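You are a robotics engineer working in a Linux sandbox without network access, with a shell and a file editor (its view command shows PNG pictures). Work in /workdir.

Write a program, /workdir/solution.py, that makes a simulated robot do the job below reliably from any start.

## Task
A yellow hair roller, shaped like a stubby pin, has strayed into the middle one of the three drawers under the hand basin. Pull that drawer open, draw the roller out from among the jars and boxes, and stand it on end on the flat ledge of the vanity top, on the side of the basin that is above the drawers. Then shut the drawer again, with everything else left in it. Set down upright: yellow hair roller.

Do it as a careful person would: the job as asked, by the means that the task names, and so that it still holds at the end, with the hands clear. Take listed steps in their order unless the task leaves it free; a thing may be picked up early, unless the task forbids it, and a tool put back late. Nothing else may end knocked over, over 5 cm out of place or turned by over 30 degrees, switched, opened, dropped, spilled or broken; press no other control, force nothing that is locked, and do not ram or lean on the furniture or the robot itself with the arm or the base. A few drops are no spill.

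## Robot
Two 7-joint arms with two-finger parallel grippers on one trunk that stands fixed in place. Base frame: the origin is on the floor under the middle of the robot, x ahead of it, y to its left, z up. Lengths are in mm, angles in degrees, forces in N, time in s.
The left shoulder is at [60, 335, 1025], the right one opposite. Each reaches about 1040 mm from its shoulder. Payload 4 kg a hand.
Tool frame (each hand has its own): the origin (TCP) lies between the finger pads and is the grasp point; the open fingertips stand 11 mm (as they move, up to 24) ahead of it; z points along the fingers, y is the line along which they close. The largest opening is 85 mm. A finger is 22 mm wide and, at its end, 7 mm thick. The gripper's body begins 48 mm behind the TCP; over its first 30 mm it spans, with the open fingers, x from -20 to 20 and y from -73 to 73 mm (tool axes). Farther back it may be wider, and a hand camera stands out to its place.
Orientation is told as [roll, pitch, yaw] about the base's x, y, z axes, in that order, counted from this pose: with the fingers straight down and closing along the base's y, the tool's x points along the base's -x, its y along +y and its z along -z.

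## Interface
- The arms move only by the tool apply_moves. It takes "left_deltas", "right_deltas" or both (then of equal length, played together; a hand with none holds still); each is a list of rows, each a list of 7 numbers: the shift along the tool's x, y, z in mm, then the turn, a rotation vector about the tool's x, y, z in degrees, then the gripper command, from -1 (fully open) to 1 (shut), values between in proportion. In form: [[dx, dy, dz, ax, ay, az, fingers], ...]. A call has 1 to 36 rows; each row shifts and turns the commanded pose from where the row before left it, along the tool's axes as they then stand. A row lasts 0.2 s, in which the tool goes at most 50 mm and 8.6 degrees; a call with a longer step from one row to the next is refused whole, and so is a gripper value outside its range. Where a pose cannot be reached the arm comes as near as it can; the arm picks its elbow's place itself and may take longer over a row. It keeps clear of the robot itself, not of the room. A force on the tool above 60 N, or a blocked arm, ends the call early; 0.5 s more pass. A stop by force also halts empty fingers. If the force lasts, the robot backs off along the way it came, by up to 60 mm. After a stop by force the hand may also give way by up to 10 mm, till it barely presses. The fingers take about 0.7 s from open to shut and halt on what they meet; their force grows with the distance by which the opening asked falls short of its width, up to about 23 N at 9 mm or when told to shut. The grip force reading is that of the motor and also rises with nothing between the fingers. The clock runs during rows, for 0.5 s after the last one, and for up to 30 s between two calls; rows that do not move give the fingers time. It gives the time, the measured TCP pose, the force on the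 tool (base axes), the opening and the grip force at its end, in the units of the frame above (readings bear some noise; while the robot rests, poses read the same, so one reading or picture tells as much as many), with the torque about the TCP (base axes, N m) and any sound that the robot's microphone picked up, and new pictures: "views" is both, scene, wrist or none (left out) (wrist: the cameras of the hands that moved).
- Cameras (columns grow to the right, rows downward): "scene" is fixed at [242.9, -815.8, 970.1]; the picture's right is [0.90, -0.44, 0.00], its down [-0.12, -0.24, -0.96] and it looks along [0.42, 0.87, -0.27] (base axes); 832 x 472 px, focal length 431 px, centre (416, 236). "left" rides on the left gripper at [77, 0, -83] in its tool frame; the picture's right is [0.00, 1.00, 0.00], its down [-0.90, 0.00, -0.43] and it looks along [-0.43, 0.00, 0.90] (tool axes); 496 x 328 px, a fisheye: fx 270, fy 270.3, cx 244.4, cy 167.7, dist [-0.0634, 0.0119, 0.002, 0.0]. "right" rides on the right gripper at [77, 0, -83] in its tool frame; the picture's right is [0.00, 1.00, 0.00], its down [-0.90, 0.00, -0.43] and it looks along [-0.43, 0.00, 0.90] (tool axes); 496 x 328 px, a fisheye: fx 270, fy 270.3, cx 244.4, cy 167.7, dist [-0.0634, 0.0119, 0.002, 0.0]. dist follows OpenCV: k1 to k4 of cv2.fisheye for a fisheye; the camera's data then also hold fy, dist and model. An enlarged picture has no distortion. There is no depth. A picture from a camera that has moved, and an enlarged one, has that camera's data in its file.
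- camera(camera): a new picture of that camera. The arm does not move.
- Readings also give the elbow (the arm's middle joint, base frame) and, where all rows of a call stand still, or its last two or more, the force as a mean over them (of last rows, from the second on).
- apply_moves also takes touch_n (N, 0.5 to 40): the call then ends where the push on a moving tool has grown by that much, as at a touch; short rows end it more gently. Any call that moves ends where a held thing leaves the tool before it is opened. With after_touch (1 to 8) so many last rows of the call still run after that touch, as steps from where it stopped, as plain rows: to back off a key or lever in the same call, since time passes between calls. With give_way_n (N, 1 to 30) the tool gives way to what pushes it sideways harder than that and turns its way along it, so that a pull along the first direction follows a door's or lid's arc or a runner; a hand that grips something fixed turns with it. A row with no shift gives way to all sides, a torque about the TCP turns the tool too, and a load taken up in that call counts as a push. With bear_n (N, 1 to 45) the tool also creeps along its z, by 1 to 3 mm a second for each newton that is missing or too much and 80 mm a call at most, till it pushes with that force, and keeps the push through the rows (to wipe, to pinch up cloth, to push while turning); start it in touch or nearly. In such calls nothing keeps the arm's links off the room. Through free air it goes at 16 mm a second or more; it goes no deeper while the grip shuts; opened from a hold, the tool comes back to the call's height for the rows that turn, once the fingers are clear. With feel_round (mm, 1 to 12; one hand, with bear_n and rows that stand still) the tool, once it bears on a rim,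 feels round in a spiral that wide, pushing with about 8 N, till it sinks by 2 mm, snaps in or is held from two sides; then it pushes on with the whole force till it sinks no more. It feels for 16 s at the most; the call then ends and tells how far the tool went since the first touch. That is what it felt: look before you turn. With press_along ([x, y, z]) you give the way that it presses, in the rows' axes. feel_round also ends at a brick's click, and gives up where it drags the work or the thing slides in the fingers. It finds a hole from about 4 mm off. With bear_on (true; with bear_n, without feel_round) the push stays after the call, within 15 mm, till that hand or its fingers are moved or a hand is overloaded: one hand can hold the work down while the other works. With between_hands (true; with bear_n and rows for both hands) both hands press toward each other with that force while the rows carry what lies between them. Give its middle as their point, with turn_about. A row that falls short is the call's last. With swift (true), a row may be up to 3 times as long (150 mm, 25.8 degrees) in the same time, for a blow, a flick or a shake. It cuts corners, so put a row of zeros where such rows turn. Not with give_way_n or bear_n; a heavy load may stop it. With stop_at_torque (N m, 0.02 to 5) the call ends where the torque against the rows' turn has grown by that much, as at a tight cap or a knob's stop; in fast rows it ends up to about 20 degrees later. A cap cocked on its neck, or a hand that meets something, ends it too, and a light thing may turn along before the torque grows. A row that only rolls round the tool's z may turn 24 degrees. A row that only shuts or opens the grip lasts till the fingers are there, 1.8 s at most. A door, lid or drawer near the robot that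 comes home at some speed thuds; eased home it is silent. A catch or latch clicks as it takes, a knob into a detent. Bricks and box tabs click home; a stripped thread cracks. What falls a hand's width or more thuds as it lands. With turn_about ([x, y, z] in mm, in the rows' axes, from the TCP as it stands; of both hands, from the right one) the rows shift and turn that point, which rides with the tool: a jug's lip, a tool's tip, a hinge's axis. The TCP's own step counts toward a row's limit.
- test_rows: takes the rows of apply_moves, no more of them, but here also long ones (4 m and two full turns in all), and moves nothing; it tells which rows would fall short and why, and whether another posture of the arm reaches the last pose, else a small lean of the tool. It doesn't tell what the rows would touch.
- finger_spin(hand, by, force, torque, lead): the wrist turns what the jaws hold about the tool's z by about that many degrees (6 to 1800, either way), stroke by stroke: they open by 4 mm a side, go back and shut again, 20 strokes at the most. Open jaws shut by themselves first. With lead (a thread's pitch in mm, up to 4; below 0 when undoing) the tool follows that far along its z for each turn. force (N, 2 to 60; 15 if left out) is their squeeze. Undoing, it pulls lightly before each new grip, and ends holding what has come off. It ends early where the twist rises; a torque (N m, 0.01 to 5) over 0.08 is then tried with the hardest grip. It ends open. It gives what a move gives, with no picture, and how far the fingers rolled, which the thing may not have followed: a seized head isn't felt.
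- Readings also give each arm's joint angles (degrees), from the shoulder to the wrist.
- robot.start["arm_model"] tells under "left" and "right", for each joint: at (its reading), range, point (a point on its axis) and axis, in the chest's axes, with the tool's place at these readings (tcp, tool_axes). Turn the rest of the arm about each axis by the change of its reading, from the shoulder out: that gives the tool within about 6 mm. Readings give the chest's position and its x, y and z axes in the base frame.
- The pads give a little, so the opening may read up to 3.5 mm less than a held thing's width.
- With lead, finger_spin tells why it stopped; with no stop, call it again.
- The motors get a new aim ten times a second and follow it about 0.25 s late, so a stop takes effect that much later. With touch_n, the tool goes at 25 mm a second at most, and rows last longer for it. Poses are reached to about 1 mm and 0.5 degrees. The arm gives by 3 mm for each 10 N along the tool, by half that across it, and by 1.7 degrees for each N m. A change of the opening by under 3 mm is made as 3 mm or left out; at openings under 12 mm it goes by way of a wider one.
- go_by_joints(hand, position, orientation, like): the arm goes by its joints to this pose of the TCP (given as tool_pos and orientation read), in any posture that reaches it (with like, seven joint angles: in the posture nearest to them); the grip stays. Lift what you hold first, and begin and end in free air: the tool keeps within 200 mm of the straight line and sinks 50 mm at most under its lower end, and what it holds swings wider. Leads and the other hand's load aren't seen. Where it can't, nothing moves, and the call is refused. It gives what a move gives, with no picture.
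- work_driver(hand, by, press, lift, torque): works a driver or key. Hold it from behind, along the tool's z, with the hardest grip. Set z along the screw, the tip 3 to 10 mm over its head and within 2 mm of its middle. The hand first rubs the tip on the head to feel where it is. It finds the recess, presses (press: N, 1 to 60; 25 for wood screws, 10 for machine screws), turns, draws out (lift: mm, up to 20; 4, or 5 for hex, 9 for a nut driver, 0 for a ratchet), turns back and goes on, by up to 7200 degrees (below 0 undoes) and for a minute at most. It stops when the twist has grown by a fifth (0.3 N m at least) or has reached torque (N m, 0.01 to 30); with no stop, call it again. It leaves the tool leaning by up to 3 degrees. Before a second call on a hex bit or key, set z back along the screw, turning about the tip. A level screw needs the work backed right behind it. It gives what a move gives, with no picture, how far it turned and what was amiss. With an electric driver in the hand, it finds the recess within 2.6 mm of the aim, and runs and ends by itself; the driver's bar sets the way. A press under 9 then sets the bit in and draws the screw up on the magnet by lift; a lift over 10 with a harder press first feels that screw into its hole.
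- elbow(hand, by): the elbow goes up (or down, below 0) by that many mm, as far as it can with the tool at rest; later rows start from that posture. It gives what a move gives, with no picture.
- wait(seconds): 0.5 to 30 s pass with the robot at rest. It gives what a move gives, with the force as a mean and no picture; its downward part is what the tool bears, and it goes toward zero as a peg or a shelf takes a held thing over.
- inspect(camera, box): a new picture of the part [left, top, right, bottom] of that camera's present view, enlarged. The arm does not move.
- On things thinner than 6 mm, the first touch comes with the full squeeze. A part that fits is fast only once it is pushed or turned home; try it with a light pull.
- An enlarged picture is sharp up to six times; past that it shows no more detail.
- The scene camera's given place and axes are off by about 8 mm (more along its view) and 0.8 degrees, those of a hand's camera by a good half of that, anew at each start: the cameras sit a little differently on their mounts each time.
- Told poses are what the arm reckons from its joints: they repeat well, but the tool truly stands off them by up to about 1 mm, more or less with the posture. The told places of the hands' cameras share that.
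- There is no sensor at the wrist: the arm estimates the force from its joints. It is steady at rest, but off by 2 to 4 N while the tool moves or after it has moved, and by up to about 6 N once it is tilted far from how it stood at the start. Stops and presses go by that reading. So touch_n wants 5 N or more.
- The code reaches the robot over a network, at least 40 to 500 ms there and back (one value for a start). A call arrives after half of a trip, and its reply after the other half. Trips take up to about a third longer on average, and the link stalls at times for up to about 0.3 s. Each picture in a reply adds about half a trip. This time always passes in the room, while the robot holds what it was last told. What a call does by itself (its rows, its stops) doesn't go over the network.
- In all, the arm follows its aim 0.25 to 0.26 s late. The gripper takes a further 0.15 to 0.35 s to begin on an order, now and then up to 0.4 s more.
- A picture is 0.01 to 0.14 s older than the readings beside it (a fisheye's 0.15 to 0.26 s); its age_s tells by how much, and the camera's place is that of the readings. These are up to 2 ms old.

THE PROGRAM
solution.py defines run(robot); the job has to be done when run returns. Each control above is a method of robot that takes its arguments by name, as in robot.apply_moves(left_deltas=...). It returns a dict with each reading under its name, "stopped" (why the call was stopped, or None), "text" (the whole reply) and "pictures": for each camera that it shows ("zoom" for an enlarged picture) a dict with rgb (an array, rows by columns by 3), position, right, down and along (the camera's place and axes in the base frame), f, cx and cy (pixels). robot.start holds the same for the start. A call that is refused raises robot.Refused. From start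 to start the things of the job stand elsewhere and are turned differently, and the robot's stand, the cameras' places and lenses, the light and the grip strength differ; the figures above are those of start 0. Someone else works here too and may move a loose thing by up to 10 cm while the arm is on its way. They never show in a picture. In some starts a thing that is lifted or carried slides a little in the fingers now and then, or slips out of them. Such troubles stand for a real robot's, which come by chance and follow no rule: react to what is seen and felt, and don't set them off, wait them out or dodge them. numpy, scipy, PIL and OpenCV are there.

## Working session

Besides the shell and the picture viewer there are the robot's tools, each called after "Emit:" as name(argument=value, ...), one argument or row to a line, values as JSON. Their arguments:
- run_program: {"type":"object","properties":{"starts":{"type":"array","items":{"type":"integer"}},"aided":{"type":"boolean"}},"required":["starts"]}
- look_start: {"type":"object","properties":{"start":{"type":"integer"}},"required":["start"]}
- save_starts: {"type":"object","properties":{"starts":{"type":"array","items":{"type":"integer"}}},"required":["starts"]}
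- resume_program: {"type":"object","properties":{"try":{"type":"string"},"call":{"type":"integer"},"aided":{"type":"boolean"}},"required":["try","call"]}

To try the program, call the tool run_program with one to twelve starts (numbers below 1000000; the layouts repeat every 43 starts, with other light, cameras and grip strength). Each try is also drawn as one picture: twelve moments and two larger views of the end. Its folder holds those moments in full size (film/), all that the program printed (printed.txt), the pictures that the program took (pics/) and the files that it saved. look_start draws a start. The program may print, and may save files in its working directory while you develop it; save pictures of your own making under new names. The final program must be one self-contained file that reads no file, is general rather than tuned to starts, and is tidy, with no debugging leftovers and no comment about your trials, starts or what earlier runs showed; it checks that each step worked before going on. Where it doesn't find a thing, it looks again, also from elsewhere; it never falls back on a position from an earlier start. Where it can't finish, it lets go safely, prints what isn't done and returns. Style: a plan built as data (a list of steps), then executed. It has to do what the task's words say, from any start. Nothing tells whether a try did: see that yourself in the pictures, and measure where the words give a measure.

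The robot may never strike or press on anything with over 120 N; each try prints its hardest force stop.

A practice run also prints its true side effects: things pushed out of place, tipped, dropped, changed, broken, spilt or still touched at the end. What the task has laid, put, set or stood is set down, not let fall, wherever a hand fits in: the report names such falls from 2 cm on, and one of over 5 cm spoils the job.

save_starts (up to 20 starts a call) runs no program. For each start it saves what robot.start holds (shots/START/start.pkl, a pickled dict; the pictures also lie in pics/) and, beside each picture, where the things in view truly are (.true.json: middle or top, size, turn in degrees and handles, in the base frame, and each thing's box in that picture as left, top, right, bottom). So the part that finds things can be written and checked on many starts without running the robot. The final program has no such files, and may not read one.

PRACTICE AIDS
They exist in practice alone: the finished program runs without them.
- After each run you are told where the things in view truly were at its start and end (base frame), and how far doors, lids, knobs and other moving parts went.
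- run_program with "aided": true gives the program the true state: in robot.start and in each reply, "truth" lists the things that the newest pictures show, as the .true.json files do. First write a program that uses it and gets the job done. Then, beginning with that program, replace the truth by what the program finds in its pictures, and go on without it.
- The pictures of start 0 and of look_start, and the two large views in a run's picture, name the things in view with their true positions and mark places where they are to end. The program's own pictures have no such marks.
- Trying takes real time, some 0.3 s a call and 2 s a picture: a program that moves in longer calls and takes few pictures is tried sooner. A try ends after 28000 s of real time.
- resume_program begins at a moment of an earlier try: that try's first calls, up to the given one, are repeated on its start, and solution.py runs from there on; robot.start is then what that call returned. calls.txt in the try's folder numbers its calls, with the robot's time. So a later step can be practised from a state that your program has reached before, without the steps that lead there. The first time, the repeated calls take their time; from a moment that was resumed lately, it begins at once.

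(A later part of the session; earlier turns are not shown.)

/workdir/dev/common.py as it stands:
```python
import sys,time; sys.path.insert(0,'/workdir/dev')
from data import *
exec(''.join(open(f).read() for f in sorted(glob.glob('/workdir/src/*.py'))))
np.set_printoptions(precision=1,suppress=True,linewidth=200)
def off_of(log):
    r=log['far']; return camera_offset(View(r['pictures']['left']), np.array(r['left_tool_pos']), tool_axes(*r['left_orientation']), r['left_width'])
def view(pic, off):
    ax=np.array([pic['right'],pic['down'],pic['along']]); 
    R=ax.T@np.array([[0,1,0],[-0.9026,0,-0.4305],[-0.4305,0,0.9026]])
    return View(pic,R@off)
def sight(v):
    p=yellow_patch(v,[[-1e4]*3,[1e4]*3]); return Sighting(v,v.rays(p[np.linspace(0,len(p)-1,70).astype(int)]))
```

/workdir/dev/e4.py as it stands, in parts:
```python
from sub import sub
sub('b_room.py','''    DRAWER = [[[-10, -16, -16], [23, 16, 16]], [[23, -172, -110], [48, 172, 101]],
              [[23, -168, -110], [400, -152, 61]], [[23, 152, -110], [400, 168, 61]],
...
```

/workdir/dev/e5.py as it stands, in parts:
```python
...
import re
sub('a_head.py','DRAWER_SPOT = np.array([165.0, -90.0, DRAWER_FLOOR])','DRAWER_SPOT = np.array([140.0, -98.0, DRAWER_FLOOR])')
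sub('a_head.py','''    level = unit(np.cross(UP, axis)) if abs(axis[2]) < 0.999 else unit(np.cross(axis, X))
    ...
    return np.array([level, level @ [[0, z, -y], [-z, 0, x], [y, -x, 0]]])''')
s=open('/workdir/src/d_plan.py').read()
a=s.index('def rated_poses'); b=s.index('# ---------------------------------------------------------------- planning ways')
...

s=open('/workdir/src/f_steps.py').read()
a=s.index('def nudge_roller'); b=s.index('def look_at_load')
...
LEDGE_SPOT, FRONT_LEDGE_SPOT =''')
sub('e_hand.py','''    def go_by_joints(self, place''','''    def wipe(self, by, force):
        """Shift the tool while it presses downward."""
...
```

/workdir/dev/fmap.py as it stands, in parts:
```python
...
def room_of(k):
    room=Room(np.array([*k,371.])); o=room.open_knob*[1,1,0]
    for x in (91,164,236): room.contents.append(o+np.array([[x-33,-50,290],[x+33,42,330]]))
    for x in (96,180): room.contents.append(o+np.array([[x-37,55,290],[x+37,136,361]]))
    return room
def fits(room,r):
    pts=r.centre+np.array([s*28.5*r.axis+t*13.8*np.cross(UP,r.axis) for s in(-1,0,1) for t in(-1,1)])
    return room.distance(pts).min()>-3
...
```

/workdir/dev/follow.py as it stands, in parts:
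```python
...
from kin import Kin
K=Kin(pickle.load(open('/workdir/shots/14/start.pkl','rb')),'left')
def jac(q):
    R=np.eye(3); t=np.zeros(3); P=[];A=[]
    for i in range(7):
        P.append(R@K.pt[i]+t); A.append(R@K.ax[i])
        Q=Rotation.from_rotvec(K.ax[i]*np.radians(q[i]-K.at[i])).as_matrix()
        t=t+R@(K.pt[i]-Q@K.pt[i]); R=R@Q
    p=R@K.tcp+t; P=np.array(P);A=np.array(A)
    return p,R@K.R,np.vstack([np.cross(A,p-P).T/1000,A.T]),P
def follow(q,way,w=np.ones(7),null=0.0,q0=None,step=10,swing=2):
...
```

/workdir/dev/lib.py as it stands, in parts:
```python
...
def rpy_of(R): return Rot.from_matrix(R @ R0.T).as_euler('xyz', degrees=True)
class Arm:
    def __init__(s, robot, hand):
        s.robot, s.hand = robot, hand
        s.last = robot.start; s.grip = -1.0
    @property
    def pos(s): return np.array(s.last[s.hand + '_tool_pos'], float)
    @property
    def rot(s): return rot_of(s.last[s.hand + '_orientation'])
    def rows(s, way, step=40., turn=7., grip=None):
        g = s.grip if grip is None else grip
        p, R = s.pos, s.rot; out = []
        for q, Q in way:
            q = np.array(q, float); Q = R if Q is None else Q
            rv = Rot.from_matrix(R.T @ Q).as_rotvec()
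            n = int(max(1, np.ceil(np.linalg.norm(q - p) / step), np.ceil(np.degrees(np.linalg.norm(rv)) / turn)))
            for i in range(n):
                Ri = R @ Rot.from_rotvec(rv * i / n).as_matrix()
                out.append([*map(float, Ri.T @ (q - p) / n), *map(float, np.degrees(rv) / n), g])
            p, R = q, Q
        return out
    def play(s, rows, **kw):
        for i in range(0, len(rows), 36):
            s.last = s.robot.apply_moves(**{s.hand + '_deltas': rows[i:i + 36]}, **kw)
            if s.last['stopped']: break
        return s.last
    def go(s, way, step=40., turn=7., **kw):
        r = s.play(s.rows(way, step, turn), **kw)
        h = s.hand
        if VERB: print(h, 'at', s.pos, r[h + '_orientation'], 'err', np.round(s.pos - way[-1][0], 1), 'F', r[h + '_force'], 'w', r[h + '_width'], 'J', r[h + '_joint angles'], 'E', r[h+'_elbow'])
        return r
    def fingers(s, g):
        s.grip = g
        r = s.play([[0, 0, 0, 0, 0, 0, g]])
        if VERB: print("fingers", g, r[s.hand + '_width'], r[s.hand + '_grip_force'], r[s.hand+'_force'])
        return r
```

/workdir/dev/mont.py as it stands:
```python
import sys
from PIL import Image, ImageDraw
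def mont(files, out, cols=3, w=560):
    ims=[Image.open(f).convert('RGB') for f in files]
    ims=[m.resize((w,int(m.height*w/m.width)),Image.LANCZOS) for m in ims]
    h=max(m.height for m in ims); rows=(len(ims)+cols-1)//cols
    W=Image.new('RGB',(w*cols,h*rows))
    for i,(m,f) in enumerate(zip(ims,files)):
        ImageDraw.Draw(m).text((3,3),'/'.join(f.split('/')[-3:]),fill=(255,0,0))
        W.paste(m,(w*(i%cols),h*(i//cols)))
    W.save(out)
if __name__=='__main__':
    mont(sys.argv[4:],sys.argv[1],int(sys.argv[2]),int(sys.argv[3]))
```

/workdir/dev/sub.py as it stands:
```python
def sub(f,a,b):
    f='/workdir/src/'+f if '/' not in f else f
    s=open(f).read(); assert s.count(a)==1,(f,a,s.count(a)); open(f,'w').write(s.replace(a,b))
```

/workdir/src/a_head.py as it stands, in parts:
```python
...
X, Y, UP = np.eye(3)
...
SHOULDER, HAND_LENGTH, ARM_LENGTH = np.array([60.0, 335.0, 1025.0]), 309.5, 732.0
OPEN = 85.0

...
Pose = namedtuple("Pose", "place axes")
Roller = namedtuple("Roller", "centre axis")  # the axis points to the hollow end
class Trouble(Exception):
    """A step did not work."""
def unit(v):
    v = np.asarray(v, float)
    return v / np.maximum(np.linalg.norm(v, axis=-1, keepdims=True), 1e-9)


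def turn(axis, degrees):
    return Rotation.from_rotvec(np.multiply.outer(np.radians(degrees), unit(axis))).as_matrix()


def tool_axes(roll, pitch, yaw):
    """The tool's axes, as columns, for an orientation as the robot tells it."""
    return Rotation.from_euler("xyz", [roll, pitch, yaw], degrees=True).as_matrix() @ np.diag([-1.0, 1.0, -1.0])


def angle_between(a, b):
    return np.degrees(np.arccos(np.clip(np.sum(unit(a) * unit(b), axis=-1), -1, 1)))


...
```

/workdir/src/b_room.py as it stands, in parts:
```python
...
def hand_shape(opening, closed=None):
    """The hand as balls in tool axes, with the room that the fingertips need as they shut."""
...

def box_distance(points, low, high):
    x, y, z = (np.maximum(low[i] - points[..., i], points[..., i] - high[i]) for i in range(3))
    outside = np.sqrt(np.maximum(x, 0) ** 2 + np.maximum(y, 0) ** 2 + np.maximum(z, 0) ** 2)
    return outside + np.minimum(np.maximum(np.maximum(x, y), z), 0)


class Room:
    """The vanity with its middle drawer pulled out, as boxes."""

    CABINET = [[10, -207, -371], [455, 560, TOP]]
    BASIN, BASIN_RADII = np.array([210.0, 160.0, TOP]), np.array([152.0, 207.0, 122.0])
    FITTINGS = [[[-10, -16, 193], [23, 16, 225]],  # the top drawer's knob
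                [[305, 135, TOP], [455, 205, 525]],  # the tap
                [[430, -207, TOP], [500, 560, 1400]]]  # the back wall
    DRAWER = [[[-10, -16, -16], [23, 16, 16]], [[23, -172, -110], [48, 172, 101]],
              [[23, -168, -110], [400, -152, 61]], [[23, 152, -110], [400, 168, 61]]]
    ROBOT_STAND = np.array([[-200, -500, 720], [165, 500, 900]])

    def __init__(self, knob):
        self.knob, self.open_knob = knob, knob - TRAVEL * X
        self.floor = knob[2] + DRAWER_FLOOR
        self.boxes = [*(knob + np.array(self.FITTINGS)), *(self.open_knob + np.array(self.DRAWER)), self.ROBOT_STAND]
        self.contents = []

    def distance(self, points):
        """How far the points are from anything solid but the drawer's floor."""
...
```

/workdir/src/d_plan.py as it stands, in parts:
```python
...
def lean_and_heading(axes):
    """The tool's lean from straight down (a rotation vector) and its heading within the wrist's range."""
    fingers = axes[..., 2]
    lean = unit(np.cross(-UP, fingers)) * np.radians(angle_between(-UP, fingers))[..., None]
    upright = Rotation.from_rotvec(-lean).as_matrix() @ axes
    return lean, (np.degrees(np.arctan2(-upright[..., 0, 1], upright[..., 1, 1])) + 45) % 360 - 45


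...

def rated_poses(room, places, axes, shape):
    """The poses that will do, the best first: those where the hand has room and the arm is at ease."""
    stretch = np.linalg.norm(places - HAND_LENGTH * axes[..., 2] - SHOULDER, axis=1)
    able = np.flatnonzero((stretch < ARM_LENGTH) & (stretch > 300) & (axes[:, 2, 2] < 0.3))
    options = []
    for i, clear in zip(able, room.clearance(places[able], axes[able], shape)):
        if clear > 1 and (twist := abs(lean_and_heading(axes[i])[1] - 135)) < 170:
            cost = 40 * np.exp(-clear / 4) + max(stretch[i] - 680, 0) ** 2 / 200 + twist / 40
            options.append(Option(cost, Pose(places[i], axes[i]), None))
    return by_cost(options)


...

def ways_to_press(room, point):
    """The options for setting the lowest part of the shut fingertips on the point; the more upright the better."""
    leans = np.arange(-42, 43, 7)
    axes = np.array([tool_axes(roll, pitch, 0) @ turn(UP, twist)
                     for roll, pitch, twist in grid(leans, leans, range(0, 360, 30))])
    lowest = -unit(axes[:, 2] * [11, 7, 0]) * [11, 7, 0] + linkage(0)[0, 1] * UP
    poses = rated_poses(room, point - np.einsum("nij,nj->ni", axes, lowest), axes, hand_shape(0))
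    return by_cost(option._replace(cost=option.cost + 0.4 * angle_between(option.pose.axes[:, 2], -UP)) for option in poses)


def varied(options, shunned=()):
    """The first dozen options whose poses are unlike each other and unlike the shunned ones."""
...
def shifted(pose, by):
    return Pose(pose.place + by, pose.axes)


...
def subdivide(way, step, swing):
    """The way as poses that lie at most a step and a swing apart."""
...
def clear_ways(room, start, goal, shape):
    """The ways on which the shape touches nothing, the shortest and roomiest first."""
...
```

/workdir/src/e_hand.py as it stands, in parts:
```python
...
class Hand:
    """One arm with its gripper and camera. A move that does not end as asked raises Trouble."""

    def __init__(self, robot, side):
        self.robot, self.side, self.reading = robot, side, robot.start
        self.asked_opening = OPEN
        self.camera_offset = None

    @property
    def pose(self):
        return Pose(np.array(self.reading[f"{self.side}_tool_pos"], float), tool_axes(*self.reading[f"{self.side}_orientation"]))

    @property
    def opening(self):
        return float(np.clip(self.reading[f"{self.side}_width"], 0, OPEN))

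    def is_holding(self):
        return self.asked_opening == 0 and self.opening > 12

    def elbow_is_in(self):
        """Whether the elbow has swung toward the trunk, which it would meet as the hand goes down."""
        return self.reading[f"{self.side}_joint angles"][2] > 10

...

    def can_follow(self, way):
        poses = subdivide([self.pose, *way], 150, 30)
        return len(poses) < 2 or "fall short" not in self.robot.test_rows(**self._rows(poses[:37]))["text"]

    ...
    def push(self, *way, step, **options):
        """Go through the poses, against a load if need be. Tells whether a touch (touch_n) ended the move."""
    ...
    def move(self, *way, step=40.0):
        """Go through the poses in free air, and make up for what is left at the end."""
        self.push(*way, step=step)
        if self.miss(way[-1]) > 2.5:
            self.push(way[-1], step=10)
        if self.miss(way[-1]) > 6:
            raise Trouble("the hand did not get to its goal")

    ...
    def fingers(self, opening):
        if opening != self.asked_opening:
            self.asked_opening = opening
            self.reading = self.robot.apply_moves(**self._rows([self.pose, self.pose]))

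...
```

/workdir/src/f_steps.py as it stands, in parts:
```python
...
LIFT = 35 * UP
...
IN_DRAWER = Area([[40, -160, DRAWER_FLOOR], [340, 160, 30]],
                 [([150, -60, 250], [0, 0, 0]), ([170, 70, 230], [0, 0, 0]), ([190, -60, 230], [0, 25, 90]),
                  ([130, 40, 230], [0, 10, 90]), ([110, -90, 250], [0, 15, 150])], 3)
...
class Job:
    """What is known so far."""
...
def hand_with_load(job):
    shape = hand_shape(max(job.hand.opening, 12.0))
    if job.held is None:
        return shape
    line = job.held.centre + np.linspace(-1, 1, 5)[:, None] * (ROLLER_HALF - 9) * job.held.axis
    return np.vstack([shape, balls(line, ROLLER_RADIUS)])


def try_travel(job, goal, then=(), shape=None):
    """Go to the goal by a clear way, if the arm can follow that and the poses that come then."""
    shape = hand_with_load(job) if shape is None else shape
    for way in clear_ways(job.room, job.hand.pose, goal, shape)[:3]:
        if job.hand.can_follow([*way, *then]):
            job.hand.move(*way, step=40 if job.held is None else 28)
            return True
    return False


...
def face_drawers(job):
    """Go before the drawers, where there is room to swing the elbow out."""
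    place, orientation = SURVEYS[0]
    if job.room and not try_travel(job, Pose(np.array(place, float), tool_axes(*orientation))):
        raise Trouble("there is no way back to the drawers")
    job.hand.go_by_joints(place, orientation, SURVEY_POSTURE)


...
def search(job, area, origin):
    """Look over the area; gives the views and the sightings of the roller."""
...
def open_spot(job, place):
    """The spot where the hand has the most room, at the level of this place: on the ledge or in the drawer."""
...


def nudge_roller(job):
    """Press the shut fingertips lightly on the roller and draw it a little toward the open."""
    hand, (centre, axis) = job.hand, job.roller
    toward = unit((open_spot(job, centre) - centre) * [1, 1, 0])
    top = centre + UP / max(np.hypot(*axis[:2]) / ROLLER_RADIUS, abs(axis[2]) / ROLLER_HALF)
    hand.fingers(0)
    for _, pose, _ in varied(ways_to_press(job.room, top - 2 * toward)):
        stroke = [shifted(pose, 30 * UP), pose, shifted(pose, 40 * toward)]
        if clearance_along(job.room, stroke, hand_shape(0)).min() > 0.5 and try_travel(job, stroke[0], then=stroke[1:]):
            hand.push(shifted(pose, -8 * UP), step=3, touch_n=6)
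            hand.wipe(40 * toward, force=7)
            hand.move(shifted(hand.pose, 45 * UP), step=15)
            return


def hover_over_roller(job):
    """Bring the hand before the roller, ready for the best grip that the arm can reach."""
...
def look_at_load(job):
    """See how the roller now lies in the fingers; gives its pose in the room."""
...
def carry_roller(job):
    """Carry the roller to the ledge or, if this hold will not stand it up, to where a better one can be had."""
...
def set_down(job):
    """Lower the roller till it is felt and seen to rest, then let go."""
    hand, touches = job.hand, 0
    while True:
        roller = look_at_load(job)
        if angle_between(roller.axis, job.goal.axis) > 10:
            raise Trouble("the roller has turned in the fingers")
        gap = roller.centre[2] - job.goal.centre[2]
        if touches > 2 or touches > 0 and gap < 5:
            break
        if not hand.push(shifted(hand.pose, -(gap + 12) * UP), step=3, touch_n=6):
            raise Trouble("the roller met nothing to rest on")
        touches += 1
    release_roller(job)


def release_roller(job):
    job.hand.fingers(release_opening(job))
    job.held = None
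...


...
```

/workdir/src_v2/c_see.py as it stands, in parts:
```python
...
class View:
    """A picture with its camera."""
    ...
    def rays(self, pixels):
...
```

View /workdir/dev/out.png

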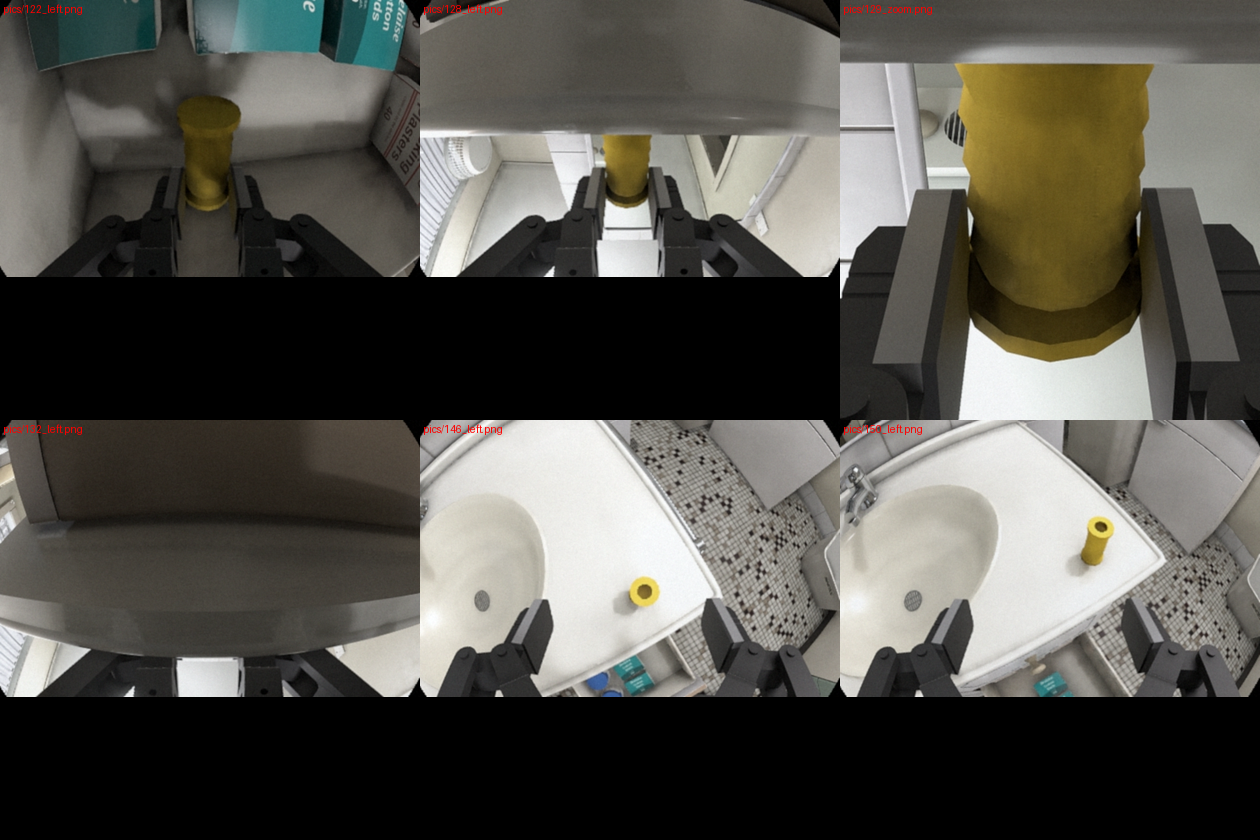

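```bash
cd /workdir/runs/021_start22 && ls film && cat ../../dev/kin.py | head -40 && python3 ../../dev/mont.py ../../dev/out.png 2 640 film/06*.png film/07*.png; cd ../../dev; python3 - <<'E'
from follow import *
for q in ([88,68,64,108,16,-15,-34],[72,116,93,61,47,26,19],[70,117,90,57,46,31,20],[83,112,85,76,61,25,8],[98,79,86,126,83,-58,32]):
    p,R,J,Pt=jac(np.array(q,float)); print(q,p,'elbow',Pt[3],'wrist',Pt[5])
E
grep -l -i "blocked" ../runs/*/notes.txt ../runs/*/printed.txt 2>/dev/null
```

```text
00_0s.png
01_20s.png
02_38s.png
03_60s.png
04_81s.png
05_99s.png
06_115s.png
07_144s.png
08_177s.png
09_212s.png
10_249s.png
11_291s.png
import numpy as np, pickle
from scipy.spatial.transform import Rotation as Rot
from scipy.optimize import least_squares
from lib import rot_of, rpy_of
class Kin:
    def __init__(s, start, hand):
        m = start['arm_model'][hand]; c = np.array(start['chest position'])
        s.at = np.array(m['at']); s.pt = np.array(m['point']) + c; s.ax = np.array(m['axis']); s.ax /= np.linalg.norm(s.ax, axis=1)[:, None]
        s.tcp = np.array(m['tcp']) + c; s.R = np.array(m['tool_axes']).T; s.rng = np.array(m['range'])
    def fk(s, q):
        R = np.eye(3); t = np.zeros(3); pts = []
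        for i in range(7):
            pts.append(R @ s.pt[i] + t)
            Q = Rot.from_rotvec(s.ax[i] * np.radians(q[i] - s.at[i])).as_matrix()
            t = t + R @ (s.pt[i] - Q @ s.pt[i]); R = R @ Q
        return R @ s.tcp + t, R @ s.R, np.array(pts)
    def ik(s, p, R, like, w=0.02):
        def f(q):
            a, B, _ = s.fk(q)
            return np.r_[a - p, 300 * Rot.from_matrix(R.T @ B).as_rotvec(), w * (q - like)]
        r = least_squares(f, np.clip(like, s.rng[:, 0] + 1, s.rng[:, 1] - 1), bounds=s.rng.T)
        return r.x, np.linalg.norm(r.fun[:6])
[88, 68, 64, 108, 16, -15, -34] [615.5 -44.5 862.6] elbow [  82.8  -61.6 1176.9] wrist [ 347.1  -13.6 1013.5]
[72, 116, 93, 61, 47, 26, 19] [791.7 -77.9 853.6] elbow [187.6 -23.1 834.4] wrist [492.5 -71.7 774.7]
[70, 117, 90, 57, 46, 31, 20] [796.6 -61.  823. ] elbow [198.4 -15.4 827.9] wrist [497.3 -65.7 744.4]
[83, 112, 85, 76, 61, 25, 8] [725.6 -76.6 882. ] elbow [118.5 -53.4 861.1] wrist [426.6 -74.  802. ]
[98, 79, 86, 126, 83, -58, 32] [423.   57.3 760.7] elbow [  13.7  -81.7 1098.6] wrist [ 289.    58.3 1039.6]
../runs/017_start6/notes.txt
../runs/007_start0/printed.txt
../runs/007_start1/printed.txt
../runs/017_start6/printed.txt
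```

View /workdir/dev/out.png

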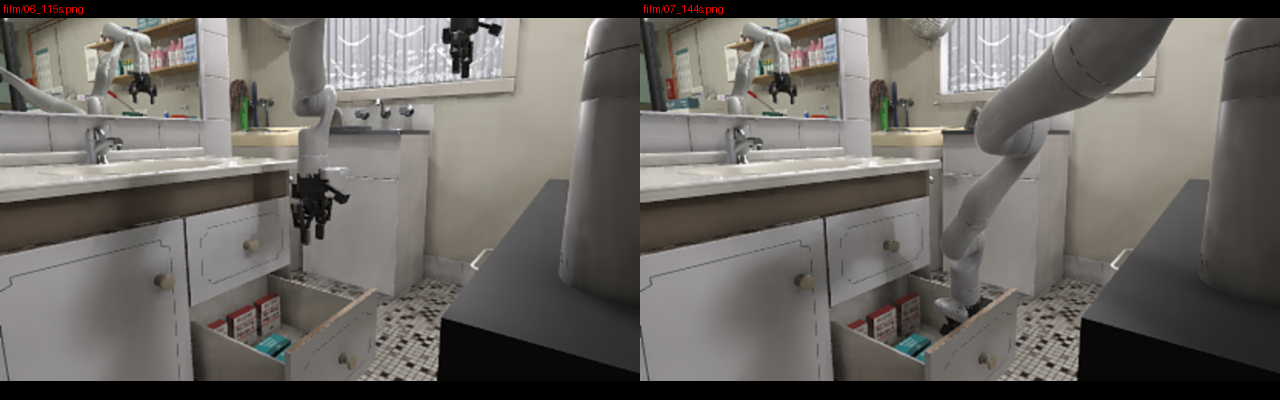

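```bash
cd /workdir/dev; grep -h "blocked" ../runs/017_start6/notes.txt | grep apply | cut -c1-200 | head -4; python3 - <<'E'
from follow import *
import json,re
for l in [l for l in open('/workdir/runs/017_start6/notes.txt') if 'blocked' in l and 'apply' in l][:3]:
    q=np.array(re.search(r'J \[([^]]*)\]',l).group(1).split(),float); print(q,'elbow',jac(q)[3][3])
s=pickle.load(open('/workdir/shots/0/start.pkl','rb')) if glob.glob('/workdir/shots/0/start.pkl') else None
v=View(s['pictures']['scene'])
for px in [(175,206),(130,428),(136,471),(176,232),(115,221)]:
    d=v.rays(np.array(px,float)); print(px,[ (z,(v.position+d*(z-v.position[2])/d[2]).round()) for z in (740,720,760)])
E
```

```text
    14 apply 19 t 23.1 [547.2, 106.1, 370.3] [-0.4, -32.2, 0.8] F [-3.1, -2.1, 1.1] w 30.9 J [ 73 116  50  84  24 -28  60] stopped in row 12 (left hand): the arm was blocked (hand on something outside
    27 apply 9 t 38.1 [479.9, 106.1, 371.1] [0.0, -29.8, 0.2] F [-2.8, -1.5, 4.6] w 31.3 J [ 77 113  42  92  16 -30  71] stopped in row 7 (left hand): the arm was blocked (hand on something outside); 
    40 apply 5 t 52.9 [469.7, 106.0, 370.8] [0.3, -30.2, -0.2] F [1.2, -1.2, 3.8] w 30.9 J [ 77 112  38  93  10 -29  79] stopped in row 3 (left hand): the arm was blocked (hand on something outside); 
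    54 apply 8 t 68.5 [411.9, 106.1, 371.5] [-1.4, -29.8, 0.2] F [-1.8, 0.1, 3.8] w 31.3 J [ 75 108  26 100  -9 -34 103] stopped in row 3 (left hand): the arm was blocked (hand on something outside); 
[ 73. 116.  50.  84.  24. -28.  60.] elbow [177.4 -27.3 835.8]
[ 77. 113.  42.  92.  16. -30.  71.] elbow [153.7 -44.1 856.3]
[ 77. 112.  38.  93.  10. -29.  79.] elbow [154.1 -47.1 863.3]
(175, 206) [(740, array([159., 456., 740.])), (720, array([152., 567., 720.])), (760, array([167., 346., 760.]))]
(130, 428) [(740, array([ 168., -471.,  740.])), (720, array([ 161., -441.,  720.])), (760, array([ 174., -501.,  760.]))]
(136, 471) [(740, array([ 177., -522.,  740.])), (720, array([ 171., -496.,  720.])), (760, array([ 183., -547.,  760.]))]
(176, 232) [(740, array([174., 160., 740.])), (720, array([168., 245., 720.])), (760, array([180.,  76., 760.]))]
(115, 221) [(740, array([ 46., 327., 740.])), (720, array([ 29., 427., 720.])), (760, array([ 63., 228., 760.]))]
```

```bash
cd /workdir/dev && cat > e6.py <<'E'
from sub import sub
sub('f_steps.py','''    """Lower the roller till it is felt and seen to rest, then let go."""
    hand, touches = job.hand, 0
    while True:
        roller = look_at_load(job)
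        if angle_between(roller.axis, job.goal.axis) > 10:
            raise Trouble("the roller has turned in the fingers")
        gap = roller.centre[2] - job.goal.centre[2]
        if touches > 2 or touches > 0 and gap < 5:
            break
        if not hand.push(shifted(hand.pose, -(gap + 12) * UP), step=3, touch_n=6):
            raise Trouble("the roller met nothing to rest on")
        touches += 1
    release_roller(job)
''','''    """Lower the roller till it is felt to rest at the height where it should, then let go."""
    hand = job.hand
    for _ in range(3):
        roller = look_at_load(job)
        if angle_between(roller.axis, job.goal.axis) > 10:
            raise Trouble("the roller has turned in the fingers")
        resting = shifted(hand.pose, (job.goal.centre - roller.centre) * UP)
        if not hand.push(shifted(resting, -12 * UP), step=3, touch_n=6):
            raise Trouble("the roller met nothing to rest on")
        if hand.pose.place[2] < resting.place[2] + 5:
            break
    release_roller(job)
''')
sub('b_room.py','ROBOT_STAND = np.array([[-200, -500, 720], [165, 500, 900]])','ROBOT_STAND = np.array([[-200, -500, 640], [172, 500, 742]])')
E
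python3 e6.py; cat > harness.py <<'E'
"""Offline: kinematic robot, perfect sight; counts what recovery from a lying roller takes."""
import common; from follow import *
from fmap import room_of, fits
from multiprocessing import Pool
G=common.__dict__
def links(q):
    Pt=jac(q)[3]; return np.vstack([np.linspace(Pt[1],Pt[3],8)[3:],np.linspace(Pt[3],Pt[5],9)])
class Fake:
    class Refused(Exception): pass
    def __init__(s,room):
        s.room=room; s.q=np.array([27,46,-32,124,96,40,43.]); s.w=85.; s.minclear=999; s.start=s.read(); s.ntest=0
    def read(s,stopped=None):
        p,R,_,Pt=jac(s.q)
        return {'left_tool_pos':p,'left_orientation':Rotation.from_matrix(R@np.diag([-1.,1,-1])).as_euler('xyz',degrees=True),'left_width':s.w,'left_joint angles':s.q,'stopped':stopped,'text':'','left_elbow':Pt[3]}
    def run(s,rows):
        p,R,_,_=jac(s.q); q=s.q; out=[]
        for r in rows:
            p=p+R@r[:3]; R=R@Rotation.from_rotvec(r[3:6],degrees=True).as_matrix()
            qs=follow(q,[Pose(p,R)],step=20,swing=4)
            if len(qs): q=qs[-1]
            out.append(q)
            if np.linalg.norm(jac(q)[0]-p)>3 or np.any(q<K.rng[:,0]) or np.any(q>K.rng[:,1]): return out,False
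        return out,True
    def test_rows(s,left_deltas):
        s.ntest+=1; return {'text':'' if s.run(np.array(left_deltas))[1] else 'fall short'}
    def apply_moves(s,left_deltas,**o):
        qs,ok=s.run(np.array(left_deltas)); s.q=qs[-1]
        for q in qs:
            c=s.room.distance(links(q)).min()-46
            if c<s.minclear: s.minclear,s.worst=c,q.round()
        return s.read()
    def go_by_joints(s,**k):
        s.q=np.array([27,46,-32,124,96,40,43.]); return s.read()
def one(seed):
    rg=np.random.default_rng(seed); k=[(698,107),(648,57),(748,57),(698,57),(648,7),(698,7),(648,107)][seed%7]
    room=room_of(k)
    while True:
        r=Roller(room.open_knob+[np.clip(rg.normal(140,45),62,280),rg.uniform(-138,-64),-81+13.8],turn(UP,rg.uniform(0,360))@X)
        if fits(room,r): break
    robot=Fake(room); job=Job(robot); job.room=room; job.roller=r; hand=job.hand; log=''; t=time.time()
    head='%d %s %s yaw %d '%(seed,k,(r.centre-room.open_knob)[:2].astype(int),np.degrees(np.arctan2(r.axis[1],r.axis[0])))
    def look(job):
        p,A=job.hand.pose; return Roller(p+A@job.held.centre,A@job.held.axis)
    G['look_at_load']=look
    def wipe(by,force): job.roller=Roller(job.roller.centre+by*0.5,job.roller.axis); hand.move(shifted(hand.pose,by))
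    hand.wipe=wipe
    for n in range(10):
        try:
            for place,o in IN_DRAWER.looks[:3]:
                if hand.elbow_is_in(): face_drawers(job)
                try_travel(job,Pose(room.open_knob+place,tool_axes(*o)))
            before=job.roller; robot.w=48
            hold,pose=hover_over_roller(job)
            hand.move(pose); job.held=hold.after; robot.w=hold.width; hand.move(shifted(pose,LIFT))
            log+=' g%d'%angle_between(hold.after.axis,-UP)+('e' if hold.width>40 else '')
            carry_roller(job); hand.move(shifted(hand.pose,-LIFT)); job.roller=job.goal
            log+='>%s(lean %d head %d)'%('UP' if job.goal.centre[2]>700 else 'st',angle_between(hand.pose.axes[:,2],-UP),lean_and_heading(hand.pose.axes)[1])
            release_roller(job)
            if job.goal.centre[2]>700: log+=' OK'; break
        except Trouble as e:
            job.held=None; s=str(e)
            log+=(' nudge' if job.roller is not before else ' STUCK') if 'no room' in s else ' ['+s[:22]+']'
            if 'STUCK' in log: break
    return head+log+' | clear %d %s tests %d cpu %d'%(robot.minclear,robot.worst.astype(int) if robot.minclear<25 else '',robot.ntest,time.time()-t)
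if __name__=='__main__':
    with Pool(2) as p:
        for l in p.imap(one,eval(sys.argv[1])): print(l,flush=True)
E
sed -i 's/^    XS=eval/    XS=eval/' fmap.py; OMP_NUM_THREADS=1 timeout 560 python3 harness.py "range(42)"
```

```text
0 (698, 107) [ 145 -118] yaw 14  g90e>st(lean 22 head 120) g89>UP(lean 90 head 150) OK | clear 82  tests 10 cpu 8
1 (648, 57) [  81 -114] yaw 152  nudge g90e>st(lean 22 head 60) g89>UP(lean 89 head 22) OK | clear 9 [ 20 118 -34  23   8  53  13] tests 14 cpu 10
2 (748, 57) [ 148 -115] yaw -66  g119>st(lean 30 head 90) g105>UP(lean 104 head 0) OK | clear -4 [ 80 123  91  66  37  29  23] tests 10 cpu 4
3 (698, 57) [ 231 -120] yaw -71  g119>st(lean 30 head 90) g105>UP(lean 104 head 14) OK | clear 57  tests 13 cpu 4
4 (648, 7) [ 110 -100] yaw -8  nudge g90e>st(lean 7 head 240) g105>UP(lean 105 head 165) OK | clear 49  tests 18 cpu 8
5 (698, 7) [103 -78] yaw -174  g89>UP(lean 89 head 7) OK | clear 96  tests 5 cpu 1
6 (648, 107) [ 187 -112] yaw 132  g59>UP(lean 59 head 29) OK | clear 74  tests 5 cpu 1
7 (698, 107) [  99 -115] yaw -45  nudge g89>UP(lean 89 head 0) OK | clear 13 [ 92 121  91  94  40  -3  19] tests 9 cpu 3
8 (648, 57) [  96 -110] yaw 38  g75>UP(lean 75 head 180) OK | clear 79  tests 5 cpu 1
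9 (748, 57) [ 103 -116] yaw -142  nudge g105>UP(lean 104 head 0) OK | clear -20 [ 80 126  96  65  27  28  29] tests 15 cpu 3
10 (698, 57) [  90 -122] yaw -61  STUCK | clear 102  tests 12 cpu 1
11 (648, 7) [ 141 -101] yaw -143  g89>UP(lean 89 head 14) OK | clear 99  tests 5 cpu 1
12 (698, 7) [ 172 -112] yaw 82  g75>UP(lean 75 head 180) OK | clear 91  tests 5 cpu 1
13 (648, 107) [ 143 -132] yaw -19  STUCK | clear 102  tests 3 cpu 1
14 (698, 107) [ 171 -111] yaw -107  g105>st(lean 16 head 239) g105>UP(lean 104 head 14) OK | clear 30  tests 16 cpu 9
15 (648, 57) [116 -84] yaw 124  g89>UP(lean 90 head 180) OK | clear 26  tests 5 cpu 2
16 (748, 57) [ 113 -106] yaw 33  g89>UP(lean 90 head 150) OK | clear 97  tests 5 cpu 1
17 (698, 57) [ 189 -126] yaw -159  g90e>st(lean 22 head 120) g89>UP(lean 89 head 0) OK | clear 47  tests 13 cpu 6
18 (648, 7) [120 -84] yaw 101  g75>UP(lean 75 head 172) OK | clear 87  tests 5 cpu 1
19 (698, 7) [ 112 -115] yaw -101  g119>st(lean 30 head 90) g105>UP(lean 104 head 0) OK | clear 9 [ 86 118  83  64  40  36  26] tests 10 cpu 3
20 (648, 107) [ 123 -103] yaw 43  g75>UP(lean 75 head 180) OK | clear 52  tests 5 cpu 1
21 (698, 107) [156 -93] yaw -104  g105>UP(lean 104 head 14) OK | clear 32  tests 8 cpu 2
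22 (648, 57) [  77 -123] yaw 31  g68>UP(lean 68 head 135) OK | clear 39  tests 5 cpu 1
23 (748, 57) [164 -90] yaw 46  g89>UP(lean 90 head 180) OK | clear 15 [ 75 121 106  69 -47  11 -78] tests 5 cpu 1
24 (698, 57) [ 200 -108] yaw -153  g90e>st(lean 22 head 120) g89>UP(lean 89 head 0) OK | clear 47  tests 10 cpu 6
25 (648, 7) [186 -79] yaw 43  g89>UP(lean 90 head 172) OK | clear 17 [ 88 120  96  81 -45   2 -76] tests 5 cpu 1
26 (698, 7) [210 -77] yaw -162  nudge g90e>st(lean 22 head 120) g89>UP(lean 89 head 0) OK | clear 80  tests 14 cpu 6
27 (648, 107) [ 196 -114] yaw 43  g89>UP(lean 90 head 150) OK | clear 87  tests 5 cpu 1
28 (698, 107) [ 116 -134] yaw 118  g75>UP(lean 75 head 172) OK | clear 78  tests 5 cpu 1
29 (648, 57) [ 122 -100] yaw -173  nudge g90e>st(lean 7 head 240) g89>UP(lean 89 head 22) OK | clear 75  tests 15 cpu 11
30 (748, 57) [ 210 -106] yaw 33  g90e>st(lean 22 head 120) g105>UP(lean 105 head 165) OK | clear 91  tests 13 cpu 4
31 (698, 57) [ 96 -87] yaw 14  g89>UP(lean 90 head 150) OK | clear 96  tests 5 cpu 1
32 (648, 7) [180 -95] yaw 135  g75>UP(lean 75 head 180) OK | clear 102  tests 5 cpu 2
33 (698, 7) [157 -95] yaw -33  g105>UP(lean 104 head 165) OK | clear 91  tests 8 cpu 1
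34 (648, 107) [ 161 -102] yaw -76  g105>UP(lean 104 head 14) OK | clear 29  tests 8 cpu 2
35 (698, 107) [  88 -104] yaw -23  STUCK | clear 102  tests 15 cpu 1
36 (648, 57) [  90 -108] yaw -38  nudge g90e>st(lean 22 head 60) g89>UP(lean 89 head 22) OK | clear 17 [ 16 119 -31  25  -3  51  -7] tests 14 cpu 10
37 (748, 57) [180 -89] yaw 24  g90e>st(lean 22 head 120) g105>UP(lean 105 head 165) OK | clear 90  tests 13 cpu 4
38 (698, 57) [ 205 -119] yaw -100  g119>st(lean 30 head 90) g105>UP(lean 104 head 14) OK | clear 62  tests 13 cpu 5
39 (648, 7) [141 -98] yaw 48  g89>UP(lean 90 head 180) OK | clear 27  tests 5 cpu 1
40 (698, 7) [ 88 -86] yaw -20  g89>UP(lean 90 head 150) OK | clear 91  tests 5 cpu 1
41 (648, 107) [ 84 -81] yaw 45  g75>UP(lean 75 head 180) OK | clear 36  tests 5 cpu 2
```

```bash
cd /workdir/dev && cat > e7.py <<'E'
from sub import sub
sub('b_room.py','''def box_distance(points, low, high):''','''class Arm:
    """The arm's chain of joints, for foreseeing where the forearm will be."""

    def __init__(self, model, chest):
        self.angles = np.array(model["at"])
        self.points = np.vstack([model["point"], model["tcp"]]) + chest
        self.axes = np.vstack([unit(model["axis"]), model["tool_axes"]])

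    def posed(self, angles):
        """The places of the joints and of the TCP; the axes of the joints and of the tool."""
        points, axes = self.points.copy(), self.axes.copy()
        for i, angle in enumerate(angles - self.angles):
            spin = turn(axes[i], angle).T
            points[i:], axes[i:] = points[i] + (points[i:] - points[i]) @ spin, axes[i:] @ spin
        return points, axes

    def forearm_along(self, angles, poses):
        """Points from elbow to wrist at each of the poses, if the joints turn as little as they can."""
        forearms = []
        for pose in poses:
            points, axes = self.posed(angles)
            effects = np.c_[np.cross(axes[:7], points[7] - points[:7]) / 1000, axes[:7]]
            error = np.r_[(pose.place - points[7]) / 1000, Rotation.from_matrix(pose.axes @ axes[7:]).as_rotvec()]
            angles = angles + np.degrees(effects @ np.linalg.solve(effects.T @ effects + 1e-4 * np.eye(6), error))
            forearms.append(np.linspace(points[3], points[5], 9))
        return np.array(forearms)


def box_distance(points, low, high):''')
sub('a_head.py','OPEN = 85.0','FOREARM_RADIUS, OPEN = 46.0, 85.0')
sub('e_hand.py','''        self.asked_opening = OPEN
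''','''        self.arm = Arm(robot.start["arm_model"][side], robot.start["chest position"])
        self.asked_opening = OPEN
''')
sub('e_hand.py','''    def is_holding(self):''','''    @property
    def joints(self):
        return np.array(self.reading[f"{self.side}_joint angles"], float)

    def is_holding(self):''')
sub('e_hand.py','''self.reading[f"{self.side}_joint angles"][2] > 10''','self.joints[2] > 10')
sub('e_hand.py','''    def can_follow(self, way):
        poses = subdivide([self.pose, *way], 150, 30)
''','''    def can_follow(self, way, room):
        """Whether the arm reaches along the way, with its forearm clear of the room."""
        forearms = self.arm.forearm_along(self.joints, subdivide([self.pose, *way], 12, 3))
        clear = room.distance(forearms).min(axis=1) - FOREARM_RADIUS
        if clear.min() < min(FOREARM_MARGIN, clear[0] - 3):
            return False
        poses = subdivide([self.pose, *way], 150, 30)
''')
sub('a_head.py','FOREARM_RADIUS, OPEN = 46.0, 85.0','FOREARM_RADIUS, FOREARM_MARGIN = 46.0, 18.0\nOPEN = 85.0')
sub('f_steps.py','job.hand.can_follow([*way, *then])','job.hand.can_follow([*way, *then], job.room)')
sub('d_plan.py','''def rated_poses(room, places, axes, shape):
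    """The poses that will do, the best first: those where the hand has room and the arm is at ease."""
    stretch = np.linalg.norm(places - HAND_LENGTH * axes[..., 2] - SHOULDER, axis=1)
''','''def arm_stretch(places, axes):
    return np.linalg.norm(places - HAND_LENGTH * axes[..., 2] - SHOULDER, axis=-1)


def rated_poses(room, places, axes, shape):
    """The poses that will do, the best first: those where the hand has room and the arm is at ease."""
    stretch = arm_stretch(places, axes)
''')
sub('d_plan.py','''max(stretch[i] - 680, 0) ** 2 / 200 + twist / 40
''','''max(stretch[i] - 680, 0) ** 2 / 200 + twist / 40 + 15 * max(axes[i, 2, 2] + 0.3, 0)
''')
sub('d_plan.py','''def ways_to_press(room, point):
    """The options for setting the lowest part of the shut fingertips on the point; the more upright the better."""''','''def ways_to_drag(room, point, drag):
    """The options for a drag that begins with the lowest part of the shut fingertips on the point."""''')
sub('d_plan.py','''    poses = rated_poses(room, point - np.einsum("nij,nj->ni", axes, lowest), axes, hand_shape(0))
''','''    places = point - np.einsum("nij,nj->ni", axes, lowest)
    able = arm_stretch(places + drag, axes) < ARM_LENGTH - 4
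    poses = rated_poses(room, places[able], axes[able], hand_shape(0))
''')
sub('f_steps.py','''    toward = unit((open_spot(job, centre) - centre) * [1, 1, 0])
''','''    drag = 36 * unit((open_spot(job, centre) - centre) * [1, 1, 0])
''')
sub('f_steps.py','''    for _, pose, _ in varied(ways_to_press(job.room, top - 2 * toward)):
        stroke = [shifted(pose, 30 * UP), pose, shifted(pose, 40 * toward)]
''','''    for _, pose, _ in varied(ways_to_drag(job.room, top - 2 * unit(drag), drag)):
        stroke = [shifted(pose, 30 * UP), pose, shifted(pose, drag)]
''')
sub('f_steps.py','hand.wipe(40 * toward, force=7)','hand.wipe(drag, force=7)')
sub('f_steps.py','shape = hand_shape(max(job.hand.opening, 12.0))','shape = hand_shape(round(job.hand.opening))')
sub('f_steps.py','''def try_travel(job, goal, then=(), shape=None):''','''def try_travel(job, goal, then=()):''')
sub('f_steps.py','''    shape = hand_with_load(job) if shape is None else shape
    for way in clear_ways(job.room, job.hand.pose, goal, shape)[:3]:''','''    for way in clear_ways(job.room, job.hand.pose, goal, hand_with_load(job))[:3]:''')
E
python3 e7.py; python3 - <<'E'
s=open('harness.py').read()
s=s.replace("s.start=s.read();","s.start=dict(S0,**s.read());").replace("G=common.__dict__","G=common.__dict__; S0=pickle.load(open('/workdir/shots/14/start.pkl','rb'))")
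s=s.replace("qs,ok=s.run(np.array(left_deltas)); s.q=qs[-1]","qs,ok=s.run(np.array(left_deltas)); s.q=qs[-1]; g=left_deltas[-1][6]; s.w=max((1-g)*42.5,s.hold)")
s=s.replace("s.w=85.;","s.w=85.; s.hold=0;").replace("before=job.roller; robot.w=48","before=job.roller; robot.hold=0").replace("robot.w=hold.width;","robot.hold=hold.width; hand.fingers(0);")
s=s.replace("            for place,o in IN","            robot.hold=0\n            for place,o in IN").replace("try_travel(job,Pose(room.open_knob+place,tool_axes(*o)))","try_travel(job,Pose(room.open_knob+place,tool_axes(*o))); hand.fingers(OPEN)")
open('harness.py','w').write(s)
from follow import *
from fmap import room_of
S0=pickle.load(open('/workdir/shots/14/start.pkl','rb')); arm=Arm(S0['arm_model']['left'],S0['chest position']); room=room_of((698,107))
for q in ([73,116,50,84,24,-28,60],[77,113,42,92,16,-30,71],[77,112,38,93,10,-29,79],[75,108,26,100,-9,-34,103],[70,117,90,57,46,31,20],[16,119,-31,25,-3,51,-7]):
    p,a=arm.posed(np.array(q,float)); pts=np.linspace(p[3],p[5],9); print(p[7],jac(np.array(q,float))[0],box_distance(pts,*Room.ROBOT_STAND).min()-46, p[3],p[5])
E
OMP_NUM_THREADS=1 timeout 560 python3 harness.py "[1,2,4,7,9,10,13,14,15,19,23,25,26,35,36]+list(range(42,70))"
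```

```text
[552.2  96.8 376.1] [552.2  96.8 376.1] 26.052603216238538 [177.4 -27.3 835.8] [384.6  99.7 636.2]
[486.1  99.7 374. ] [486.1  99.7 374. ] 12.690161158482269 [153.7 -44.1 856.3] [330.6 102.5 641.6]
[467.4 101.1 368.3] [467.4 101.1 368.3] 9.137527305407083 [154.1 -47.1 863.3] [312.7 101.9 636.4]
[412.9 110.3 373. ] [412.9 110.3 373. ] 2.6948330545785524 [169.3 -54.  891.9] [258.7 113.6 641.4]
[796.6 -61.  823. ] [796.6 -61.  823. ] 43.839265074404366 [198.4 -15.4 827.9] [497.3 -65.7 744.4]
[485.5 -34.4 333.3] [485.5 -34.4 333.3] 212.3311466963138 [417.1 234.3 823.5] [584.8 109.2 588.8]
1 (648, 57) [  81 -114] yaw 152  nudge nudge g90e>st(lean 7 head 240) g75>UP(lean 74 head 15) OK | clear 13 [ 20 118 -34  24   8  52  13] tests 19 cpu 13
2 (748, 57) [ 148 -115] yaw -66  g119>st(lean 30 head 90) g105>UP(lean 104 head 14) OK | clear 75  tests 10 cpu 6
4 (648, 7) [ 110 -100] yaw -8  nudge g90e>st(lean 14 head 270) g90e>st(lean 14 head 270) g90e>st(lean 14 head 270) g90e>st(lean 14 head 270) g90e>st(lean 14 head 270) g90e>st(lean 14 head 270) g90e>st(lean 14 head 270) g90e>st(lean 14 head 270) g90e>st(lean 14 head 270) | clear 52  tests 51 cpu 57
7 (698, 107) [  99 -115] yaw -45  nudge g89>UP(lean 89 head 14) OK | clear 38  tests 9 cpu 4
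9 (748, 57) [ 103 -116] yaw -142  nudge g105>st(lean 16 head 269) g105>UP(lean 104 head 14) OK | clear 85  tests 14 cpu 7
10 (698, 57) [  90 -122] yaw -61  nudge g105>UP(lean 104 head 14) OK | clear 46  tests 9 cpu 4
13 (648, 107) [ 143 -132] yaw -19  nudge g90e>st(lean 22 head 60) g75>UP(lean 74 head 15) OK | clear 29  tests 14 cpu 10
14 (698, 107) [ 171 -111] yaw -107  g105>st(lean 16 head 239) g105>UP(lean 104 head 14) OK | clear 30  tests 10 cpu 9
15 (648, 57) [116 -84] yaw 124  g89>UP(lean 90 head 180) OK | clear 26  tests 5 cpu 2
19 (698, 7) [ 112 -115] yaw -101  g119>st(lean 30 head 90) g105>UP(lean 104 head 0) OK | clear 13 [ 85 116  80  64  44  37  25] tests 10 cpu 3
23 (748, 57) [164 -90] yaw 46  g89>UP(lean 90 head 180) OK | clear 21 [ 80 120 101  74 -39   9 -82] tests 5 cpu 1
25 (648, 7) [186 -79] yaw 43  g89>UP(lean 90 head 172) OK | clear 17 [ 99 120  89  92 -38   0 -82] tests 5 cpu 1
26 (698, 7) [210 -77] yaw -162  nudge nudge g75>UP(lean 74 head 7) OK | clear 87  tests 13 cpu 3
35 (698, 107) [  88 -104] yaw -23  nudge g89>UP(lean 90 head 150) OK | clear 40  tests 9 cpu 3
36 (648, 57) [  90 -108] yaw -38  nudge g90e>st(lean 22 head 60) g75>UP(lean 74 head 15) OK | clear 20 [ 16 118 -31  27  -3  50  -7] tests 14 cpu 10
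42 (698, 107) [ 153 -105] yaw -50  g105>UP(lean 104 head 14) OK | clear 39  tests 5 cpu 2
43 (648, 57) [ 150 -134] yaw 7  g90e>st(lean 7 head 240) g75>UP(lean 74 head 15) OK | clear 83  tests 14 cpu 9
44 (748, 57) [ 205 -118] yaw 146  g59>UP(lean 59 head 7) OK | clear 70  tests 5 cpu 1
45 (698, 57) [119 -98] yaw -85  g105>UP(lean 104 head 14) OK | clear 75  tests 5 cpu 2
46 (648, 7) [138 -80] yaw -175  g90e>st(lean 7 head 240) g75>UP(lean 74 head 15) OK | clear 82  tests 11 cpu 8
47 (698, 7) [110 -82] yaw 167  g89>UP(lean 89 head 0) OK | clear 92  tests 5 cpu 2
48 (648, 107) [126 -93] yaw -175  g89>UP(lean 89 head 0) OK | clear 19 [ 91 120  90  93  15  -2  45] tests 5 cpu 2
49 (698, 107) [165 -94] yaw 141  g75>UP(lean 74 head 7) OK | clear 98  tests 5 cpu 2
50 (648, 57) [161 -76] yaw -162  g89>UP(lean 90 head 150) OK | clear 82  tests 5 cpu 1
51 (748, 57) [ 114 -115] yaw 91  g59>UP(lean 60 head 135) OK | clear 81  tests 5 cpu 1
52 (698, 57) [102 -95] yaw -172  g89>UP(lean 89 head 7) OK | clear 96  tests 5 cpu 2
53 (648, 7) [144 -84] yaw 119  g75>UP(lean 74 head 7) OK | clear 96  tests 5 cpu 2
54 (698, 7) [ 96 -99] yaw 28  g75>UP(lean 75 head 172) OK | clear 68  tests 5 cpu 1
55 (648, 107) [ 205 -101] yaw -88  g105>UP(lean 104 head 14) OK | clear 13 [ 90 113  72  70  35  48  36] tests 5 cpu 2
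56 (698, 107) [ 101 -136] yaw -6  nudge nudge g90e>st(lean 7 head 240) g75>UP(lean 74 head 15) OK | clear 62  tests 22 cpu 12
57 (648, 57) [ 154 -103] yaw -57  g105>UP(lean 104 head 14) OK | clear 37  tests 5 cpu 2
58 (748, 57) [ 173 -127] yaw -170  nudge g90e>st(lean 22 head 120) g105>UP(lean 105 head 165) OK | clear 52  tests 17 cpu 6
59 (698, 57) [ 94 -76] yaw 42  nudge g89>UP(lean 90 head 180) OK | clear 24 [ 92 119  93  86 -34   7 -86] tests 9 cpu 3
60 (648, 7) [ 83 -74] yaw -161  nudge g105>UP(lean 104 head 0) OK | clear 27  tests 9 cpu 3
61 (698, 7) [114 -85] yaw 156  g89>UP(lean 89 head 0) OK | clear 88  tests 5 cpu 1
62 (648, 107) [ 93 -82] yaw -78  g89>UP(lean 89 head 29) OK | clear 42  tests 5 cpu 2
63 (698, 107) [ 136 -123] yaw 62  g75>UP(lean 75 head 172) OK | clear 82  tests 5 cpu 1
64 (648, 57) [116 -99] yaw 23  g75>UP(lean 75 head 180) OK | clear 61  tests 5 cpu 2
65 (748, 57) [ 89 -99] yaw 134  STUCK | clear 102  tests 3 cpu 1
66 (698, 57) [164 -86] yaw 26  g89>UP(lean 90 head 180) OK | clear 19 [ 81 120 100  75 -42   9 -80] tests 5 cpu 1
67 (648, 7) [ 114 -128] yaw -174  nudge g90e>st(lean 7 head 240) g75>UP(lean 74 head 15) OK | clear 78  tests 15 cpu 10
68 (698, 7) [141 -99] yaw -139  g89>UP(lean 89 head 7) OK | clear 100  tests 5 cpu 1
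69 (648, 107) [172 -99] yaw -48  g89>UP(lean 89 head 15) OK | clear 39  tests 5 cpu 2<string>:698: UserWarning: Gimbal lock detected. Setting third angle to zero since it is not possible to uniquely determine all angles.
<string>:698: UserWarning: Gimbal lock detected. Setting third angle to zero since it is not possible to uniquely determine all angles.
```

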